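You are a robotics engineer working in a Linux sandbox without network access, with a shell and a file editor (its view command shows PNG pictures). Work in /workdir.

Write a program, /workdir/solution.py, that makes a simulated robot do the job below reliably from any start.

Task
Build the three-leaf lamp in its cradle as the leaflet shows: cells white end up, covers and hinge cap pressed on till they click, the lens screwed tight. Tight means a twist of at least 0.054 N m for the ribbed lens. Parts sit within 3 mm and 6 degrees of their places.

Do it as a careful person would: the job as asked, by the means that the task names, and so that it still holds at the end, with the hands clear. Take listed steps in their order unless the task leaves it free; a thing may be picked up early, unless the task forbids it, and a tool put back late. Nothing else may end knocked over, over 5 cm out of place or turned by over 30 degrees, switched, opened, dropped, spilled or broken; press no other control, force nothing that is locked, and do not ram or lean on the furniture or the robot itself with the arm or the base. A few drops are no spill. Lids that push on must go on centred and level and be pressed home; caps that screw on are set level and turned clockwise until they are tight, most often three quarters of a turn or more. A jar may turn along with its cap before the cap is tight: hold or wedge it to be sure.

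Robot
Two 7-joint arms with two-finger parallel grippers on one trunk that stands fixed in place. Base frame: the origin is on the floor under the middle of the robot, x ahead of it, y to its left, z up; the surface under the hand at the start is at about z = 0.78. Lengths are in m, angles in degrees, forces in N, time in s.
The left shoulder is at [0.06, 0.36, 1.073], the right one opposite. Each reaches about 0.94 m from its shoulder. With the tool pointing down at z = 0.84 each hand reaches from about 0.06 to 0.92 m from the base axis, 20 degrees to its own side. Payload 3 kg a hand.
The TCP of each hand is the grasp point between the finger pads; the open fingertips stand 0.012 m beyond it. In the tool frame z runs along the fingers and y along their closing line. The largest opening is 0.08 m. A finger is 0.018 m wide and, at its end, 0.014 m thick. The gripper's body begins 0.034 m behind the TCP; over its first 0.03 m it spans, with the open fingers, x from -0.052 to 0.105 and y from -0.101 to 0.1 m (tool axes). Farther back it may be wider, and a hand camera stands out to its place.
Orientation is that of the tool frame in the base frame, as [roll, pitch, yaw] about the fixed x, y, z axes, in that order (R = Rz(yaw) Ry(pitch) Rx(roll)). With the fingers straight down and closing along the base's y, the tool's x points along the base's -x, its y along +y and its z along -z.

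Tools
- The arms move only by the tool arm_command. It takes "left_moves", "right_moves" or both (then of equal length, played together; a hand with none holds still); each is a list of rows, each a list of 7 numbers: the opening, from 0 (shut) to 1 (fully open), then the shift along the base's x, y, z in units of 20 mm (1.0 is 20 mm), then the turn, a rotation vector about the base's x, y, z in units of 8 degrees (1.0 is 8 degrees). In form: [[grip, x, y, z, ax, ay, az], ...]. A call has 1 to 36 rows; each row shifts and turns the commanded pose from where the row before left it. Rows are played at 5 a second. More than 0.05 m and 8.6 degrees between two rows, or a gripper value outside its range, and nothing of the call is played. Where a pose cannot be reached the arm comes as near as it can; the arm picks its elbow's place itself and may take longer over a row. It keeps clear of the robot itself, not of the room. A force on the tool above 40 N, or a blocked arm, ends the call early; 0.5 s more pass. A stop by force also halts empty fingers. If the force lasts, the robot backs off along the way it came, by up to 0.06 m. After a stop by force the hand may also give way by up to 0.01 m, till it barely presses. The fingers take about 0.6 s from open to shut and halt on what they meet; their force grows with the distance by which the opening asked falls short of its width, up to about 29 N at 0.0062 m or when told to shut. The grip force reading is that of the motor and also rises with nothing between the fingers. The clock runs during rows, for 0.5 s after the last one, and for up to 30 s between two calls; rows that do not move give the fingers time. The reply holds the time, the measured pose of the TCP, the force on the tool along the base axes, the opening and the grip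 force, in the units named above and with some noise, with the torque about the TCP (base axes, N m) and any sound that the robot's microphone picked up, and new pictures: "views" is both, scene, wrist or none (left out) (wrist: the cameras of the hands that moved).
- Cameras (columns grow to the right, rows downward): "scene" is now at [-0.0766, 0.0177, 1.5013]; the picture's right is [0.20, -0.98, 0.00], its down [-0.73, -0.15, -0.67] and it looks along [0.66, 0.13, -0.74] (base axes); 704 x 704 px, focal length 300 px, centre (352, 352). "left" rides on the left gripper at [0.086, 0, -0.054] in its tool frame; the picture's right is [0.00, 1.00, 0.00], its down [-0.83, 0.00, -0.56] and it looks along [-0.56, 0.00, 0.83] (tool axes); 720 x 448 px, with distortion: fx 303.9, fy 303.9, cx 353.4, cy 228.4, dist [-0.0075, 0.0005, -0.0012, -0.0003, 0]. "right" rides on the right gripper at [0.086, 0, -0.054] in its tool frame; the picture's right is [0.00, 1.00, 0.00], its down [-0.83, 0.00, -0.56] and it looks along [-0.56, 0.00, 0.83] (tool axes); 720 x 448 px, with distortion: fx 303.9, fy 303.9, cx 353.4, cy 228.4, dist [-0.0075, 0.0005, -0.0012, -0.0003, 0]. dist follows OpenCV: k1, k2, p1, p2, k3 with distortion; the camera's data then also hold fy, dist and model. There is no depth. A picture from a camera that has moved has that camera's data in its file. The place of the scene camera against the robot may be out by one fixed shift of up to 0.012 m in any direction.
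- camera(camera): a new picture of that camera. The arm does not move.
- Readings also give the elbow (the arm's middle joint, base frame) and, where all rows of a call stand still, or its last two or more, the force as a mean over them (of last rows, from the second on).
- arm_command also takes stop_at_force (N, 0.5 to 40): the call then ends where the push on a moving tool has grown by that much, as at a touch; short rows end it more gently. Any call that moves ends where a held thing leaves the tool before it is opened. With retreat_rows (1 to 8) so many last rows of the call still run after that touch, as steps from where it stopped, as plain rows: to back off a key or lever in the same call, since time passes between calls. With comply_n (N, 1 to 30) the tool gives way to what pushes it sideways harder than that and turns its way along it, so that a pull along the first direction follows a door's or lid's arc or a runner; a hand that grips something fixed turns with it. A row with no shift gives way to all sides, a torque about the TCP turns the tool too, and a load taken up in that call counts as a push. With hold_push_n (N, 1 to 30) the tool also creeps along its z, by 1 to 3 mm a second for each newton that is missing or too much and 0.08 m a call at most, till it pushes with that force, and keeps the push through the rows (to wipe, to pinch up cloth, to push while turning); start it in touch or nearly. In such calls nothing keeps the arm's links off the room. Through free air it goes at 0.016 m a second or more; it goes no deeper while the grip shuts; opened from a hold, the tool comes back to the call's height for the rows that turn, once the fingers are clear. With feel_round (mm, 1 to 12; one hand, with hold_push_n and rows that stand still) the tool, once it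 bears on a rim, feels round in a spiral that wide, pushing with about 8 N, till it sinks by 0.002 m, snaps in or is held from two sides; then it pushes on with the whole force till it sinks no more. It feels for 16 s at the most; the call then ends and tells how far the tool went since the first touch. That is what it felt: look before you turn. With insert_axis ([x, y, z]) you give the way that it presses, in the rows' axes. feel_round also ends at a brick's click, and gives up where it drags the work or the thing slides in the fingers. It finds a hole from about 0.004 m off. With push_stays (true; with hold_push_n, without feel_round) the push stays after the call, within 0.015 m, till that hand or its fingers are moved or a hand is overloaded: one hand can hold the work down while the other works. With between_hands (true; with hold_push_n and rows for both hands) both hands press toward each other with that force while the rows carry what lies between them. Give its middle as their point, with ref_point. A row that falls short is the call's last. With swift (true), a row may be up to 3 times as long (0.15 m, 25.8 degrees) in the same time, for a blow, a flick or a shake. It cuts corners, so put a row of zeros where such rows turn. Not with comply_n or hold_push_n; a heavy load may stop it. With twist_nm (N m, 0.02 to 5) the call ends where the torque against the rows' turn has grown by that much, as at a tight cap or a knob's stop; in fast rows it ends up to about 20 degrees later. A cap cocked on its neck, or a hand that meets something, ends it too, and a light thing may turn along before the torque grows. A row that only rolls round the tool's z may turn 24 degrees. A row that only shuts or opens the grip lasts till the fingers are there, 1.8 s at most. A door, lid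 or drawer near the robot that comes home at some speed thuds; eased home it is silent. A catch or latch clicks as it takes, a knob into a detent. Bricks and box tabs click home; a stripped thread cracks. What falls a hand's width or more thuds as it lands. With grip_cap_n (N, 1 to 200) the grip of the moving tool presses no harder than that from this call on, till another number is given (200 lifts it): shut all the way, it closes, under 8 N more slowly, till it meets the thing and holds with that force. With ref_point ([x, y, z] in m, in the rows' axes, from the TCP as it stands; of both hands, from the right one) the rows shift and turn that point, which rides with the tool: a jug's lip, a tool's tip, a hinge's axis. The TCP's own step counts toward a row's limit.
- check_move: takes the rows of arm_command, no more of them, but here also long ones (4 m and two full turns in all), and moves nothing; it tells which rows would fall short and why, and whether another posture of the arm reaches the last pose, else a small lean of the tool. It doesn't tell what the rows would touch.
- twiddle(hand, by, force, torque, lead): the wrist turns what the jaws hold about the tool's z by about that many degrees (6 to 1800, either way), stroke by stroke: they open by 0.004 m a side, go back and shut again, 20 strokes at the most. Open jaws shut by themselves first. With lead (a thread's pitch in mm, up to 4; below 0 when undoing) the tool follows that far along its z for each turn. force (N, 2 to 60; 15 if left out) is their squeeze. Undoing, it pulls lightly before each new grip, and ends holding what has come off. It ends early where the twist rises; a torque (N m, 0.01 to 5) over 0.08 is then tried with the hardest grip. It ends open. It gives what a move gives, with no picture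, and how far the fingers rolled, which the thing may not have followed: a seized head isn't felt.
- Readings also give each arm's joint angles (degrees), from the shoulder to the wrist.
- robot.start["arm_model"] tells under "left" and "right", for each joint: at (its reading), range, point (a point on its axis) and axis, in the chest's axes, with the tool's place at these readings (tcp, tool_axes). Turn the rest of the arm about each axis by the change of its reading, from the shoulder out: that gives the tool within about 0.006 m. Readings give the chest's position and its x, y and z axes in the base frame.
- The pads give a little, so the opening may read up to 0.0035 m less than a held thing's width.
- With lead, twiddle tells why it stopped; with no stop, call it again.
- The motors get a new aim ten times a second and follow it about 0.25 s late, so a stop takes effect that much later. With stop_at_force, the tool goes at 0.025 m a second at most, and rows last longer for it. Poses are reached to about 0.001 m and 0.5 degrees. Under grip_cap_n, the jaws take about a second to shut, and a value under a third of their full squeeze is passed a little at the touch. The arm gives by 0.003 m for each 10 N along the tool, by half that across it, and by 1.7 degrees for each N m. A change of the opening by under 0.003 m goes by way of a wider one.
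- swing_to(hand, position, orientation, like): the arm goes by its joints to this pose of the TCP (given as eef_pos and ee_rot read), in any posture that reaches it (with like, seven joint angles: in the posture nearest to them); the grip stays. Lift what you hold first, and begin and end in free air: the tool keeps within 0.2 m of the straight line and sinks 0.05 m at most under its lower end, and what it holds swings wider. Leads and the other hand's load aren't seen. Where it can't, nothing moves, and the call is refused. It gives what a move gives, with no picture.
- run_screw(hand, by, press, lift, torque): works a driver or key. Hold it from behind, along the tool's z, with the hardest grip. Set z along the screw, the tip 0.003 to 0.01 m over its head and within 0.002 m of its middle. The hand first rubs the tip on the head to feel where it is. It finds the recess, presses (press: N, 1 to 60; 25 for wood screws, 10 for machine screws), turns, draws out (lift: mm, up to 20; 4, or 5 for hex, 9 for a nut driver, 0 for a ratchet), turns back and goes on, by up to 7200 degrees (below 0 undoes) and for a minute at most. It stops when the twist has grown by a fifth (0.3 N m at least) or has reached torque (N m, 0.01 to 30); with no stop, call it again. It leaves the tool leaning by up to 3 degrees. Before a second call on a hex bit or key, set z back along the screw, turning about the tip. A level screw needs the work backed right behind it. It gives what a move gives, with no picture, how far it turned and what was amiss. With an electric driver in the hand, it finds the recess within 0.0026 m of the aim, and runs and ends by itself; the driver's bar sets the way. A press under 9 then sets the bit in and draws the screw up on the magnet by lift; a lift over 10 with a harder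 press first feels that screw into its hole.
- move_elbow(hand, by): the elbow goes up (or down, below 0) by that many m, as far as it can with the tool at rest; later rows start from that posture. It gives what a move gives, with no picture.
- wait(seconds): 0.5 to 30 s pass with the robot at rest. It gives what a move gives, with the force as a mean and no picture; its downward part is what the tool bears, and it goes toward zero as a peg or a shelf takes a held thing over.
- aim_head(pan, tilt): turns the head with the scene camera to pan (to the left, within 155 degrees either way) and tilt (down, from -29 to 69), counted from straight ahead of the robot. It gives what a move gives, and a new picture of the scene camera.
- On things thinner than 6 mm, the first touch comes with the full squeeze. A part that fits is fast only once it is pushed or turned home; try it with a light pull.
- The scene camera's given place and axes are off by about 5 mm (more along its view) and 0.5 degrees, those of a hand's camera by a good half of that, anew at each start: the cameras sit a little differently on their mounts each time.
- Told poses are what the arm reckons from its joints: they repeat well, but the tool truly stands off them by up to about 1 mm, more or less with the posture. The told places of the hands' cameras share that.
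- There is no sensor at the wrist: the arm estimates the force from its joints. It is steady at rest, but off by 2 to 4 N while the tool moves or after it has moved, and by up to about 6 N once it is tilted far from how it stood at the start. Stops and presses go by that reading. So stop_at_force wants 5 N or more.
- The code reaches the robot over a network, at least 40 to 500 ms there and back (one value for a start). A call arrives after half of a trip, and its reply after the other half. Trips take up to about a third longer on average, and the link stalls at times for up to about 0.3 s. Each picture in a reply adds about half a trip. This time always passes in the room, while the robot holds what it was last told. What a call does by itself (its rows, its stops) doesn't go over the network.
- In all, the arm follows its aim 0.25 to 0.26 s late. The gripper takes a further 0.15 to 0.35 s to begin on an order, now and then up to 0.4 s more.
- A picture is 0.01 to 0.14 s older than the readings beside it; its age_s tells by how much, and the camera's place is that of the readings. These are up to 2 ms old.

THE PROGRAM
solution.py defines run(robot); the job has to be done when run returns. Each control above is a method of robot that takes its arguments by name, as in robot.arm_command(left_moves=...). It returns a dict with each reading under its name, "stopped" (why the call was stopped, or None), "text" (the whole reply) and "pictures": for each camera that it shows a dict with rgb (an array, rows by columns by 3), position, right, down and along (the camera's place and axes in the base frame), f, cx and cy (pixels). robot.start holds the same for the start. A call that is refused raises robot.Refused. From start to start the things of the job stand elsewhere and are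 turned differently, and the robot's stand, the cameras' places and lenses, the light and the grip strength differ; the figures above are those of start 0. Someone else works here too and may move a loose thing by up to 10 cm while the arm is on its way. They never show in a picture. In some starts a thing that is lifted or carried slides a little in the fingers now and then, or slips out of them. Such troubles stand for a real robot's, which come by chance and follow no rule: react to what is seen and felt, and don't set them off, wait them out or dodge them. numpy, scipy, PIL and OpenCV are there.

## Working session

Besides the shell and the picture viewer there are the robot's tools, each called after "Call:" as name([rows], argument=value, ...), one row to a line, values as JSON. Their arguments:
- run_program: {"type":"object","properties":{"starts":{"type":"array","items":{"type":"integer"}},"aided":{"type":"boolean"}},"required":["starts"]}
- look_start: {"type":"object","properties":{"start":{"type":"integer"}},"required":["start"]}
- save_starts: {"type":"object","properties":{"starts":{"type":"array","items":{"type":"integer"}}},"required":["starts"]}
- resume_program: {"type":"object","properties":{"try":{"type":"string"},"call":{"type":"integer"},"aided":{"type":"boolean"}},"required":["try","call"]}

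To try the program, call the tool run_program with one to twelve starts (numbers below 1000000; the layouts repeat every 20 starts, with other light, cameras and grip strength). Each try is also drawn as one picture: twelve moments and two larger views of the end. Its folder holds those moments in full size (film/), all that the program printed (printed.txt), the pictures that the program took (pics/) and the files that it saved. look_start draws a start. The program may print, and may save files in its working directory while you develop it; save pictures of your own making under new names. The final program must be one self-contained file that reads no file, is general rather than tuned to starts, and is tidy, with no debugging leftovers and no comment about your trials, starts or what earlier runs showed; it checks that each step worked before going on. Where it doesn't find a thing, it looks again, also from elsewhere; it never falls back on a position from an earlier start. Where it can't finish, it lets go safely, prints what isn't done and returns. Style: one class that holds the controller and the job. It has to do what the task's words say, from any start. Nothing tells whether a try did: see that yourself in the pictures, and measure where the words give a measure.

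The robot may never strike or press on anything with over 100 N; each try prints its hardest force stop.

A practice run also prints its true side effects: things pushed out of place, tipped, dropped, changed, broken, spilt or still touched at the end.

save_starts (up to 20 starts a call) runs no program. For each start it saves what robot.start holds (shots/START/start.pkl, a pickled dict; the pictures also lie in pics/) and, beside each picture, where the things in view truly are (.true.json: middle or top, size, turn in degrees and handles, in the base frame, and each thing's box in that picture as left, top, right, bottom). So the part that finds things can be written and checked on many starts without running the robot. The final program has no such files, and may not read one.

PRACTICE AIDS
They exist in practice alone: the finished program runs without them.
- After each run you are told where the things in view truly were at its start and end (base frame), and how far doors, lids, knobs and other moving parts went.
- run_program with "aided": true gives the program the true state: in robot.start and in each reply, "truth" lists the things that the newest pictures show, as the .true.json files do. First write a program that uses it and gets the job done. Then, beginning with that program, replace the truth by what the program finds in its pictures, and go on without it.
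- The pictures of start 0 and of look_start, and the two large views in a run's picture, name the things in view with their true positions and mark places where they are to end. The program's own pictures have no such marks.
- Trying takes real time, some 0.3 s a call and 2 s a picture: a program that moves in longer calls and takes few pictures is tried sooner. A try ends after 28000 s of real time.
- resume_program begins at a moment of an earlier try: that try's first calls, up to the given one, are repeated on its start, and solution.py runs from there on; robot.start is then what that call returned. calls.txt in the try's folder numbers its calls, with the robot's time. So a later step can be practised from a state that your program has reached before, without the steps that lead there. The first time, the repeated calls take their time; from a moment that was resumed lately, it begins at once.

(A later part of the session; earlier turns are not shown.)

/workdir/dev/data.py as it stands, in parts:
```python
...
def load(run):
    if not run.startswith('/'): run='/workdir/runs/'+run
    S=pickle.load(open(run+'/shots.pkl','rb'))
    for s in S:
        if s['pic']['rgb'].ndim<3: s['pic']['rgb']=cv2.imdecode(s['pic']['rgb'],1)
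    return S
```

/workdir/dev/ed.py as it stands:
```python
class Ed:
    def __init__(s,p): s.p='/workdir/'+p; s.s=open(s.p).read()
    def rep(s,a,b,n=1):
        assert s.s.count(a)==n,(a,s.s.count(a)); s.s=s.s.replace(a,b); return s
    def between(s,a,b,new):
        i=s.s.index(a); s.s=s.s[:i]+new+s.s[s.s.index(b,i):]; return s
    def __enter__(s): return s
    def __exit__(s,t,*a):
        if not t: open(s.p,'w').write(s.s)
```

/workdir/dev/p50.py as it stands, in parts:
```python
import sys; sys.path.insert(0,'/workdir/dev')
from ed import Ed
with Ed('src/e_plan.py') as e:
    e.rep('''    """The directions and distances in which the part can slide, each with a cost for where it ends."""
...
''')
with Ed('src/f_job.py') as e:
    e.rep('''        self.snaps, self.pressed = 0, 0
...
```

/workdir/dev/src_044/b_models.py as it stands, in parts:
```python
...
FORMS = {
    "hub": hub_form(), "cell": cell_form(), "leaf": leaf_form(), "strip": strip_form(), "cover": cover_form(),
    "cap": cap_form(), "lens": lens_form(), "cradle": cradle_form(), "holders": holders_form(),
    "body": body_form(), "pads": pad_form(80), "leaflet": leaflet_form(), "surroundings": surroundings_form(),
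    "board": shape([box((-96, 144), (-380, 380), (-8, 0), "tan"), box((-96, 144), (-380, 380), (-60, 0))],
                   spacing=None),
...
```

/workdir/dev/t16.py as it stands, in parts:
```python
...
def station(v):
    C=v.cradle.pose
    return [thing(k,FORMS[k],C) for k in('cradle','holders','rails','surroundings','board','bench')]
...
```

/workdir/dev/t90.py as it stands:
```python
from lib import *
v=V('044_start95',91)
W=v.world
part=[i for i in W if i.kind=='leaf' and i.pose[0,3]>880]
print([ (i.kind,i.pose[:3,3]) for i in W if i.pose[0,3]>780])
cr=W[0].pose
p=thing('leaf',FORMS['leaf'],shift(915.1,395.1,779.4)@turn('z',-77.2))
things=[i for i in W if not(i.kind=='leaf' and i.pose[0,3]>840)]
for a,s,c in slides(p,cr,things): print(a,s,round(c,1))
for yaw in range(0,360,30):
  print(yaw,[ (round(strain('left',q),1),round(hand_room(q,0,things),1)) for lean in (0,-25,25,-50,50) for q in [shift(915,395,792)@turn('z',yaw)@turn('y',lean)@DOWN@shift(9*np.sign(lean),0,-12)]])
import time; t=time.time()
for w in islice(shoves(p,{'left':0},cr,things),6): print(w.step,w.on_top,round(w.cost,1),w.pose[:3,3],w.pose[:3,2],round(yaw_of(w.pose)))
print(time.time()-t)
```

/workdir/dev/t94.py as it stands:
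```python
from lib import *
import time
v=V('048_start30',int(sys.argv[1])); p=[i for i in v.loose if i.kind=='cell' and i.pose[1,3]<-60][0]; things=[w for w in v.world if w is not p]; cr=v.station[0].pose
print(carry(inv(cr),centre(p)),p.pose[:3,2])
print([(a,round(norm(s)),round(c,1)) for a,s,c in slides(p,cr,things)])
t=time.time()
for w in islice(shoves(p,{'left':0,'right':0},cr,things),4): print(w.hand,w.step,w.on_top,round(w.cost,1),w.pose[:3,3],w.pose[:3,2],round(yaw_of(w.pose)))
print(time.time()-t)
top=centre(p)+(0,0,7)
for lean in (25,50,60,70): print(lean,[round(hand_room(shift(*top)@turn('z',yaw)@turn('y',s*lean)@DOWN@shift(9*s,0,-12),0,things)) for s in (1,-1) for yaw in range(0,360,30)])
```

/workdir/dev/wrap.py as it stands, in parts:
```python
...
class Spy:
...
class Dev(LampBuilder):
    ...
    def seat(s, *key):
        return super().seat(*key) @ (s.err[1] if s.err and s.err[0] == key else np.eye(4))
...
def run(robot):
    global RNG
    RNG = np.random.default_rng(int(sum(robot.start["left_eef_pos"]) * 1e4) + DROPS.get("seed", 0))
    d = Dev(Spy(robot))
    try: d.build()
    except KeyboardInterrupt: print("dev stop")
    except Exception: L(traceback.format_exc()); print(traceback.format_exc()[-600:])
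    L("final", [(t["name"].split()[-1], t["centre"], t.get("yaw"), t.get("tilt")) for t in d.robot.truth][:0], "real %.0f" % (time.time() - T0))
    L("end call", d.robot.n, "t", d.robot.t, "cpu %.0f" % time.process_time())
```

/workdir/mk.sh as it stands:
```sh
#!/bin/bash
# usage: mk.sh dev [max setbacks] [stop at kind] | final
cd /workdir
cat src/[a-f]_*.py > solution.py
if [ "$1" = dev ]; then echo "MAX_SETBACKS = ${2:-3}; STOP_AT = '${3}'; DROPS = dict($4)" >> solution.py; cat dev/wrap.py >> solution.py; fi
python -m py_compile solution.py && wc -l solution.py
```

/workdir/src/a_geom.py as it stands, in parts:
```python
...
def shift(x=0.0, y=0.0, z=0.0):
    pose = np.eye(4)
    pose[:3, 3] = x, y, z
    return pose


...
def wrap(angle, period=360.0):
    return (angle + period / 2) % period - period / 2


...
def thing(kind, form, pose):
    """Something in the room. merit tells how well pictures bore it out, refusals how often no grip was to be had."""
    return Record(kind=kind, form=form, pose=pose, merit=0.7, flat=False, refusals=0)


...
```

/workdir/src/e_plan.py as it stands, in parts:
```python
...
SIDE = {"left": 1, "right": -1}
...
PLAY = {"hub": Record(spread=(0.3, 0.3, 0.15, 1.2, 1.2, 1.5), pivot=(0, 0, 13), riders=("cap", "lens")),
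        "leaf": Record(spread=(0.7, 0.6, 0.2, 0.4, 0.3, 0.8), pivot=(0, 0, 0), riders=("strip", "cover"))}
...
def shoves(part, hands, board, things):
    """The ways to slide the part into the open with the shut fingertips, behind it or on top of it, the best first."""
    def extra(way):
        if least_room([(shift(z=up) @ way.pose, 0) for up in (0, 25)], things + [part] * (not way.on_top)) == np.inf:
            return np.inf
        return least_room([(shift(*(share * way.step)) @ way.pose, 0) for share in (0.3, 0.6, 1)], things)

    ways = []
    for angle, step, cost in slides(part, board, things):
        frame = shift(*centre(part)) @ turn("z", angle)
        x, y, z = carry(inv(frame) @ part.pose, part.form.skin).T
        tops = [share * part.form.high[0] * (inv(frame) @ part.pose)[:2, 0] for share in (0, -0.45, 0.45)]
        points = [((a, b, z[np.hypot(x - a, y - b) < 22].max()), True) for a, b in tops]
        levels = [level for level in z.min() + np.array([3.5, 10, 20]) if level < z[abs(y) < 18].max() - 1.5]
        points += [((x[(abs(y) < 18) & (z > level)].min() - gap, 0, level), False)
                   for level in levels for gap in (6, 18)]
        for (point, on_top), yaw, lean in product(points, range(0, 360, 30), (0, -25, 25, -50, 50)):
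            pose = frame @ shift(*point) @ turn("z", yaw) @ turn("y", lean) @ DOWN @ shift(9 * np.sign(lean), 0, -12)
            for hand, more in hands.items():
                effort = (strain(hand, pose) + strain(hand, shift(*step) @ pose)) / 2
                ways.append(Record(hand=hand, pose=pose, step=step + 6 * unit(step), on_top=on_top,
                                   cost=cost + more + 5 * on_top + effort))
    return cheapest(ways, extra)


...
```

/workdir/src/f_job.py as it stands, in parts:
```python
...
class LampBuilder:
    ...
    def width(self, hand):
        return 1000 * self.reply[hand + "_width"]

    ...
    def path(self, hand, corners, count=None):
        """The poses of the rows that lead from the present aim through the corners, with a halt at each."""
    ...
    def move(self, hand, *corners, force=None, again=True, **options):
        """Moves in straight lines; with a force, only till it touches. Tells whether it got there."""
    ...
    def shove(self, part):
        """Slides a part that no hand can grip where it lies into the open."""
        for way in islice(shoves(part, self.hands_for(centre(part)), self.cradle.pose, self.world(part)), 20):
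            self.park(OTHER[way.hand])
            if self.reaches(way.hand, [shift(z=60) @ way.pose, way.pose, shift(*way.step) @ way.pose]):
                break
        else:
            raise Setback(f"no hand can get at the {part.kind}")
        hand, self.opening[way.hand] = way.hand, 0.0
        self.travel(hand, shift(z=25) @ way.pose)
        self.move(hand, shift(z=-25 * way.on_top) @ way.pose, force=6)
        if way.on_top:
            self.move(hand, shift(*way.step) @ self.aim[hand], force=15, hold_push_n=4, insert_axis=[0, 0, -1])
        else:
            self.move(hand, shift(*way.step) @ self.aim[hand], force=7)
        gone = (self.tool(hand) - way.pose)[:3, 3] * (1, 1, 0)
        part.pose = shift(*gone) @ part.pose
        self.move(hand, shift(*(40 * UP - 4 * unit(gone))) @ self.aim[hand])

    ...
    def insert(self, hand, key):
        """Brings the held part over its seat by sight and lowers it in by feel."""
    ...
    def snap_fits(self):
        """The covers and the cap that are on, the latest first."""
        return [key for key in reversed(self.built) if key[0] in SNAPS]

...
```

```bash
cd /workdir && python - <<'EOF'
import sys; sys.path.insert(0,'/workdir/dev')
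from ed import Ed
with Ed('src/e_plan.py') as e:
    e.rep('''        tops = [share * part.form.high[0] * (inv(frame) @ part.pose)[:2, 0] for share in (0, -0.45, 0.45)]
''','''        tops = [share * size.max() * (inv(frame) @ part.pose)[:2, size.argmax()] for share in (0, -0.27, 0.27)]
''')
    e.rep('''    ways = []
    for angle, step, cost in slides''','''    ways, size = [], part.form.high - part.form.low
    for angle, step, cost in slides''')
EOF
cd dev; python t94.py 57 | sed 's/np.float64//g' | head -7; python t90.py | tail -7 | head -3; cd ..; grep -n "SETBACK" runs/048_start30/log.txt | head -2; grep -n "^== install ('leaf', 2)" runs/048_start33/log.txt runs/048_start26/log.txt | cut -c1-90 | awk 'NR==1||NR==2||NR==9||NR==10'; grep "^== install ('strip'" runs/048_start29/log.txt | head -3
```

```text
[ 26.72 -61.12   9.17] [-0.34  0.94 -0.01]
[(30, 30, 7.2), (180, 30, 7.8), (210, 30, 7.4), (240, 30, 7.0), (240, 60, -0.4), (240, 90, -0.1), (270, 30, -1.2), (270, 60, -1.4), (300, 30, 6.5), (300, 60, 6.4), (300, 90, -1.6), (330, 30, 6.4)]
right [ 48.   -83.14   0.  ] True 5.1 [ 583.65 -126.68  818.83] [-0.38  0.66 -0.64] -60
right [ -0. -66.   0.] True 5.3 [ 583.65 -126.68  818.83] [-0.38  0.66 -0.64] -60
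right [ -0. -36.   0.] True 5.5 [ 583.65 -126.68  818.83] [-0.38  0.66 -0.64] -60
right [-33.   -57.16   0.  ] True 6.6 [ 583.65 -126.68  818.83] [-0.38  0.66 -0.64] -60
22.133636951446533
[-83.14  48.     0.  ] True 4.1 [911.99 418.99 807.08] [ 0.37 -0.21 -0.91] -30
[-66.   0.   0.] True 4.4 [911.99 418.99 807.08] [ 0.37 -0.21 -0.91] -30
[-57.16 -33.     0.  ] True 4.5 [911.99 418.99 807.08] [ 0.37 -0.21 -0.91] -30
58:  SETBACK the cell slipped out of the fingers call 112 v 39
65:  SETBACK no hand can get at the cell call 127 v 45
runs/048_start33/log.txt:99:== install ('leaf', 2) call 201 t 302.8 cpu 75 v 70 snaps 0
runs/048_start33/log.txt:104:== install ('leaf', 2) call 210 t 315.8 cpu 77 v 73 snaps 0
runs/048_start26/log.txt:110:== install ('leaf', 2) call 220 t 462.9 cpu 136 v 70 snaps 0
runs/048_start26/log.txt:115:== install ('leaf', 2) call 233 t 508.4 cpu 161 v 75 snaps 0
== install ('strip', 0) call 231 t 385.6 cpu 82 v 84 snaps 0
== install ('strip', 1) call 256 t 429.2 cpu 88 v 92 snaps 0
== install ('strip', 2) call 284 t 469.6 cpu 96 v 102 snaps 0
```

```bash
cd /workdir && python - <<'EOF'
import sys; sys.path.insert(0,'/workdir/dev')
from ed import Ed
with Ed('dev/wrap.py') as e:
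    e.rep('''    d = Dev(Spy(robot))
''','''    d = Dev(Spy(robot))
    if "resume" in DROPS:
        name, n = DROPS["resume"]; T = lambda e: thing(e[0], FORMS[e[0]], e[1])
        for k in range(13, n + 1):
            p = pickle.load(open(f"/workdir/runs/{name}/v{k:03d}.pkl", "rb")); d.mount[p["hand"]], d.gain[p["hand"]] = p["mount"], p["gain"]
        p = pickle.load(open(f"/workdir/runs/{name}/v{n:03d}.pkl", "rb"))
        d.station = [T(e) for e in p["station"]]; d.cradle = d.station[0]; d.loose = [T(e) for e in p["loose"]]; d.built = {k: T(e) for k, e in p["built"].items()}
        d.play = {k: inv(d.seat(*k)) @ i.pose for k, i in d.built.items() if k[0] in PLAY}; d.surveyed = True; d.snaps = d.pressed = len(d.snap_fits())
        for h in SIDE: d.opening[h] = d.width(h)
''')
EOF
sed -n 58,64p runs/048_start30/log.txt | cut -c1-120; ./mk.sh dev 4 leaf 'resume=("048_start30",45)'
```

```text
  SETBACK the cell slipped out of the fingers call 112 v 39
== install ('cell', 2) call 114 t 197.0 cpu 55 v 39 snaps 0
  inspect v41 0.12 (0.2 -0.3 0.1 | yaw 0.0 tilt 0.2) misfit 0.5 0.1 e-t [ 21.7 -13.1   0.2] y146.0 t2 bias [-0.  -0.1 -0
  traced ('cell', 2) False ['(586.0 -134.4 796.9 | yaw -97.0 tilt 91.3)']
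  located v45 cell 0.91  (585.6 -134.4 797.3 | yaw -125.7 tilt 90.4) e-t [-0.6 -0.7  2.1] y-160.0 t90
  no plan
  drag
2217 solution.py
```

Call:
resume_program(try="048_start30", call=129, aided=true)

```text
start 30: the program ran to its end; ended at 1174 s after 276 calls; force stops 0; side effects: none; picture: runs/049_start30/film.png
truly, at the start (base frame, m): orange hub middle [0.6, 0.154, 0.825], turned -107.0 degrees; purple cell middle [0.62, 0.258, 0.813], turned -143.0 degrees; grey leaf middle [0.466, 0.336, 0.794], turned -61.0 degrees; light strip middle [0.497, -0.255, 0.8], turned -90.0 degrees; purple cell middle [0.503, 0.15, 0.813], turned -90.0 degrees; grey leaf middle [0.575, 0.265, 0.794], turned 90.0 degrees; light strip middle [0.575, -0.255, 0.8], turned -90.0 degrees; purple cell middle [0.503, 0.105, 0.813], turned -90.0 degrees; grey leaf middle [0.697, 0.267, 0.794], turned 33.0 degrees; light strip middle [0.653, -0.255, 0.8], turned -90.0 degrees; opal cover middle [0.501, -0.442, 0.792], turned -32.0 degrees; opal cover middle [0.596, -0.443, 0.793], turned 68.0 degrees; opal cover middle [0.704, -0.444, 0.79], turned 8.0 degrees; orange hinge cap middle [0.643, 0.046, 0.801], turned -90.0 degrees; ribbed lens middle [0.643, -0.142, 0.801], turned -90.0 degrees; lamp cradle middle [0.572, -0.05, 0.825], turned -90.0 degrees
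truly, at the end (base frame, m): orange hub middle [0.547, -0.055, 0.834], turned 149.0 degrees; purple cell middle [0.535, -0.049, 0.857], turned 146.0 degrees; grey leaf middle [0.466, 0.336, 0.793], turned -61.0 degrees; light strip middle [0.497, -0.255, 0.8], turned -90.0 degrees; purple cell middle [0.597, -0.117, 0.795], turned 9.0 degrees; grey leaf middle [0.575, 0.265, 0.794], turned 90.0 degrees; light strip middle [0.575, -0.255, 0.8], turned -90.0 degrees; purple cell middle [0.557, -0.036, 0.857], turned -96.0 degrees; grey leaf middle [0.697, 0.267, 0.794], turned 33.0 degrees; light strip middle [0.663, -0.272, 0.799], turned -92.0 degrees; opal cover middle [0.501, -0.443, 0.792], turned -32.0 degrees; opal cover middle [0.596, -0.443, 0.793], turned 68.0 degrees; opal cover middle [0.704, -0.444, 0.79], turned 8.0 degrees; orange hinge cap middle [0.643, 0.046, 0.801], turned -90.0 degrees; ribbed lens middle [0.644, -0.143, 0.801], turned -90.0 degrees; lamp cradle middle [0.572, -0.05, 0.825], turned -90.0 degrees
truly, parts that move: green press button slides from 0 (shut) to 5 (open) mm: -0 at the start, -0 to -0 on the way, -0 at the end; battery lead turns from 0 (shut) to 110 (open) degrees: -0 at the start, -0 to -0 on the way, -0 at the end
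setback: no good grip on the cell is to be had
setback: no good grip on the cell is to be had
setback: no good grip on the cell is to be had
dev stop
```

```bash
cd /workdir && grep -vE "held v|hub v" runs/049_start30/log.txt | cut -c1-170 | head -30; ./mk.sh dev 4 strip 'resume=("048_start33",71)'
```

```text
== install ('cell', 2) call 0 t 0 cpu 2 v 0 snaps 0
  located v4 cell 0.93  (586.3 -134.3 796.3 | yaw -144.9 tilt 90.9) e-t [ 0.2 -0.5  0.9] y-160.0 t90
  no plan
  drag
   #11 arm_command right [ 584.7 -127.   816.5] F [-0.6, 2.0, 1.6] w 0.0 stop: stopped in row 2 (right hand): F heard: None
   #12 arm_command right [ 627.3 -201.8  808.6] F [1.0, 0.9, -0.5] w 0.0 stop: stopped in row 3 (right hand): F heard: None
   shoved, cpu 15
  located v10 cell 0.94  (585.2 -134.4 796.9 | yaw -68.1 tilt 90.8) e-t [-0.  -0.6  1.5] y-160.0 t90
  no plan
  drag
   #28 arm_command right [ 583.  -126.8  816.5] F [1.8, 2.3, 2.2] w 0.0 stop: stopped in row 2 (right hand): F heard: None
   #29 arm_command right [ 582.5 -192.5  804.9] F [1.4, 0.7, -0.2] w 0.0 stop: None heard: None
   shoved, cpu 18
  located v16 cell 0.95  (582.6 -135.6 796.7 | yaw 12.8 tilt 91.2) e-t [-0.7 -0.9  1.2] y-159.0 t90
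  no plan
  drag
   #45 arm_command right [ 581.3 -128.4  816.8] F [0.5, 0.9, 2.9] w 0.0 stop: stopped in row 2 (right hand): F heard: None
   #46 arm_command right [ 603.9 -169.1  806.2] F [0.4, 0.9, -0.4] w 0.0 stop: stopped in row 2 (right hand): F heard: None
   shoved, cpu 19
  located v22 cell 0.95  (582.3 -135.7 796.5 | yaw -132.0 tilt 91.4) e-t [ 0.  -0.9  0.9] y-159.0 t90
  no plan
  drag
   #62 arm_command right [ 579.9 -128.2  816.5] F [-0.4, 0.7, 0.7] w 0.0 stop: stopped in row 2 (right hand): F heard: None
   #63 arm_command right [ 604.6 -172.1  808. ] F [-0.7, -1.7, 2.6] w 0.0 stop: stopped in row 2 (right hand): F heard: None
   shoved, cpu 9
  SETBACK no good grip on the cell is to be had call 64 v 22
== install ('cell', 2) call 66 t 479.1 cpu 173 v 22 snaps 0
  located v28 cell 0.95  (582.4 -135.5 796.5 | yaw -148.5 tilt 90.8) e-t [-0.1 -0.8  1.2] y-159.0 t90
  no plan
  drag
2217 solution.py
```

Call:
resume_program(try="048_start33", call=201, aided=true)

```text
start 33: the program ran to its end; ended at 339 s after 28 calls; force stops 0; side effects: none; picture: runs/050_start33/film.png
truly, at the start (base frame, m): orange hub middle [0.693, 0.359, 0.817], turned 119.0 degrees; purple cell middle [0.453, 0.245, 0.813], turned -90.0 degrees; grey leaf middle [0.411, 0.288, 0.794], turned -91.0 degrees; light strip middle [0.447, -0.205, 0.8], turned -90.0 degrees; purple cell middle [0.453, 0.2, 0.813], turned -90.0 degrees; grey leaf middle [0.502, 0.312, 0.794], turned 23.0 degrees; light strip middle [0.525, -0.205, 0.8], turned -90.0 degrees; purple cell middle [0.453, 0.155, 0.813], turned -90.0 degrees; grey leaf middle [0.603, 0.315, 0.794], turned 90.0 degrees; light strip middle [0.603, -0.205, 0.8], turned -90.0 degrees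; opal cover middle [0.432, -0.304, 0.794], turned 2.0 degrees; opal cover middle [0.55, -0.368, 0.794], turned -1.0 degrees; opal cover middle [0.683, -0.362, 0.791], turned 160.0 degrees; orange hinge cap middle [0.593, 0.096, 0.801], turned -90.0 degrees; ribbed lens middle [0.593, -0.092, 0.801], turned -90.0 degrees; lamp cradle middle [0.522, 0.0, 0.825], turned -90.0 degrees
truly, at the end (base frame, m): orange hub middle [0.498, -0.006, 0.833], turned 150.0 degrees; purple cell middle [0.487, 0.0, 0.857], turned -141.0 degrees; grey leaf middle [0.462, -0.068, 0.863], turned -120.0 degrees; light strip middle [0.447, -0.205, 0.8], turned -90.0 degrees; purple cell middle [0.509, -0.013, 0.857], turned -76.0 degrees; grey leaf middle [0.58, -0.001, 0.863], turned 0.0 degrees; light strip middle [0.525, -0.205, 0.8], turned -90.0 degrees; purple cell middle [0.509, 0.013, 0.857], turned -107.0 degrees; grey leaf middle [0.462, 0.068, 0.863], turned 120.0 degrees; light strip middle [0.603, -0.205, 0.8], turned -90.0 degrees; opal cover middle [0.432, -0.304, 0.794], turned 2.0 degrees; opal cover middle [0.55, -0.368, 0.794], turned -1.0 degrees; opal cover middle [0.683, -0.362, 0.791], turned 160.0 degrees; orange hinge cap middle [0.593, 0.096, 0.801], turned -90.0 degrees; ribbed lens middle [0.593, -0.092, 0.801], turned -90.0 degrees; lamp cradle middle [0.522, 0.0, 0.825], turned -90.0 degrees
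truly, parts that move: battery lead turns from 0 (shut) to 110 (open) degrees: -0 at the start, -0 to -0 on the way, -0 at the end
dev stop
```

```bash
cd /workdir && sed -e 's/change \[[^]]*\] //' runs/050_start33/log.txt | cut -c1-170 | head -30
```

```text
== install ('leaf', 2) call 0 t 0 cpu 2 v 0 snaps 0
  located v4 leaf 1.03  (432.8 230.4 800.0 | yaw 89.9 tilt 32.9) e-t [ 0.3 -0.3  0.4] y-90.0 t36
  plan direct left cost 4.30 grip [ 0. -0. 20.] [-0.  0. -1.] cam 1.0 twist [0. 0. 0.] w 40 open 54 drop 0 cpu 1
   #13 arm_command left [421.9 229.8 816.5] F [-0.9, -0.4, 1.4] w 0.054 stop: None heard: None
  grasp v5 (433.1 230.2 799.9 | yaw 90.2 tilt 33.7) e-t [ 0.4 -0.6  0.4] y-90.0 t36 width 38.9
   held v6 to place (1.0 -0.9 35.5 | yaw 0.3 tilt 2.5) e-t [-0.3 -0.3  1. ] y-120.0 t3 bias [-0.1  0.1  0.2] hub [ 0.6  0.  -0.1]
   held v7 to place (0.5 -0.5 13.0 | yaw 0.6 tilt 0.1) e-t [-0.7 -0.7  1.5] y-120.0 t1 bias [ 0.  -0.   0.3] hub [ 0.7 -0.2  0. ]
   held v8 to place (0.4 0.3 10.4 | yaw 0.7 tilt 0.2) e-t [-0.4 -0.5  0.9] y-120.0 t1 bias [0.2 0.  0.4] hub [ 0.4 -0.   0. ]
   #23 arm_command left [458.1 -74.6 877.1] F [1.7, -1.2, 1.2] w 0.0389 stop: stopped in row 2 (left hand): F heard: None
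   held v9 to place (0.7 0.3 1.1 | yaw 0.6 tilt 0.3) e-t [-0.3 -0.2  1.6] y-120.0 t1 bias [0.2 0.  0.4] hub [ 0.1  0.2 -0.1]
  inspect v10 0.73 (-0.3 0.2 0.4 | yaw -0.1 tilt 0.4) misfit 0.4 0.6 e-t [-0.3 -0.   0.9] y-120.0 t0 bias [0.1 0.2 0.3] hub [-0.2  0.4 -0.2]
== install ('strip', 0) call 28 t 339.1 cpu 8 v 10 snaps 0
final [] real 255
end call 28 t 339.1 cpu 8
```

```bash
cd /workdir && python - <<'EOF'
import sys; sys.path.insert(0,'/workdir/dev')
from ed import Ed
with Ed('src/f_job.py') as e:
    e.rep('''        if way.on_top:
            self.move(hand, shift(*way.step) @ self.aim[hand], force=15, hold_push_n=4, insert_axis=[0, 0, -1])
        else:
            self.move(hand, shift(*way.step) @ self.aim[hand], force=7)
''','''        start, end = self.aim[hand], shift(*way.step) @ self.aim[hand]
        if way.on_top:
            self.move(hand, start, start, start, end, force=15, hold_push_n=5, insert_axis=[0, 0, -1])
        else:
            self.move(hand, end, force=7)
''')
EOF
./mk.sh dev 1 leaf 'resume=("048_start30",45)'
```

```text
2218 solution.py
```

Call:
resume_program(try="048_start30", call=129, aided=true)

```text
start 30: the program ran to its end; ended at 477 s after 64 calls; force stops 0; side effects: none; picture: runs/051_start30/film.png
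truly, at the start (base frame, m): orange hub middle [0.6, 0.154, 0.825], turned -107.0 degrees; purple cell middle [0.62, 0.258, 0.813], turned -143.0 degrees; grey leaf middle [0.466, 0.336, 0.794], turned -61.0 degrees; light strip middle [0.497, -0.255, 0.8], turned -90.0 degrees; purple cell middle [0.503, 0.15, 0.813], turned -90.0 degrees; grey leaf middle [0.575, 0.265, 0.794], turned 90.0 degrees; light strip middle [0.575, -0.255, 0.8], turned -90.0 degrees; purple cell middle [0.503, 0.105, 0.813], turned -90.0 degrees; grey leaf middle [0.697, 0.267, 0.794], turned 33.0 degrees; light strip middle [0.653, -0.255, 0.8], turned -90.0 degrees; opal cover middle [0.501, -0.442, 0.792], turned -32.0 degrees; opal cover middle [0.596, -0.443, 0.793], turned 68.0 degrees; opal cover middle [0.704, -0.444, 0.79], turned 8.0 degrees; orange hinge cap middle [0.643, 0.046, 0.801], turned -90.0 degrees; ribbed lens middle [0.643, -0.142, 0.801], turned -90.0 degrees; lamp cradle middle [0.572, -0.05, 0.825], turned -90.0 degrees
truly, at the end (base frame, m): orange hub middle [0.547, -0.055, 0.834], turned 149.0 degrees; grey leaf middle [0.466, 0.336, 0.794], turned -61.0 degrees; light strip middle [0.497, -0.255, 0.8], turned -90.0 degrees; purple cell middle [0.571, -0.115, 0.795], turned -150.0 degrees; grey leaf middle [0.575, 0.265, 0.794], turned 90.0 degrees; light strip middle [0.575, -0.255, 0.8], turned -90.0 degrees; grey leaf middle [0.697, 0.267, 0.794], turned 33.0 degrees; opal cover middle [0.501, -0.442, 0.792], turned -32.0 degrees; opal cover middle [0.596, -0.443, 0.793], turned 68.0 degrees; opal cover middle [0.704, -0.444, 0.79], turned 8.0 degrees; orange hinge cap middle [0.643, 0.046, 0.801], turned -90.0 degrees; ribbed lens middle [0.643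, -0.142, 0.801], turned -90.0 degrees; lamp cradle middle [0.572, -0.05, 0.825], turned -90.0 degrees; beige kit board middle [0.575, -0.05, 0.796], turned -90.0 degrees; lamp leaflet middle [0.816, -0.067, 0.913], turned -90.0 degrees; battery middle [0.999, 0.031, 0.789], turned 85.0 degrees
dev stop
```

```bash
cd /workdir && grep -vE "held v|hub v" runs/051_start30/log.txt | cut -c1-170 | head -24
```

```text
== install ('cell', 2) call 0 t 0 cpu 2 v 0 snaps 0
  located v4 cell 0.94  (586.0 -134.3 797.0 | yaw -149.1 tilt 91.0) e-t [-0.1 -0.5  1.6] y-160.0 t90
  no plan
  drag
   #11 arm_command right [ 584.2 -126.5  816.5] F [-0.3, 1.4, 0.6] w 0.0 stop: stopped in row 2 (right hand): F heard: None
   #12 arm_command right [ 607.8 -167.   807.4] F [-1.8, 2.0, 0.9] w 0.0 stop: stopped in row 8 (right hand): F heard: None
   shoved, cpu 14
  located v10 cell 0.94  (582.4 -135.3 797.0 | yaw -144.3 tilt 90.7) e-t [-0.3 -1.1  1.7] y-164.0 t90
  no plan
  drag
   #28 arm_command right [ 581.1 -127.8  816.7] F [-0.3, 0.4, 0.9] w 0.0 stop: stopped in row 2 (right hand): F heard: None
   #29 arm_command right [ 621.9 -197.8  809.1] F [-0.5, -0.4, -0.3] w 0.0 stop: stopped in row 9 (right hand): F heard: None
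   shoved, cpu 15
  located v16 cell 0.96  (582.8 -136.3 797.2 | yaw -22.5 tilt 91.4) e-t [-0.1 -0.2  1.7] y-150.0 t90
  no plan
  drag
   #45 arm_command right [ 579.1 -129.4  816.7] F [2.0, -1.1, 0.1] w 0.0 stop: stopped in row 2 (right hand): F heard: None
   #46 arm_command right [ 600.9 -169.5  805.5] F [-1.2, 1.2, -0.2] w 0.0 stop: stopped in row 8 (right hand): F heard: None
   shoved, cpu 9
  located v22 cell 0.96  (582.5 -136.5 797.1 | yaw -105.2 tilt 91.5) e-t [-0.5 -0.5  1.5] y-150.0 t90
  no plan
  drag
   #62 arm_command right [ 578.6 -129.8  816.5] F [1.1, 1.6, 0.7] w 0.0 stop: stopped in row 2 (right hand): F heard: None
   #63 arm_command right [ 601.1 -169.5  805.7] F [-1.5, 0.8, 1.4] w 0.0 stop: stopped in row 8 (right hand): F heard: None
```

```bash
cd /workdir && cp -r src dev/src_051 && ./mk.sh dev 10 '' ''
```

```text
2218 solution.py
```

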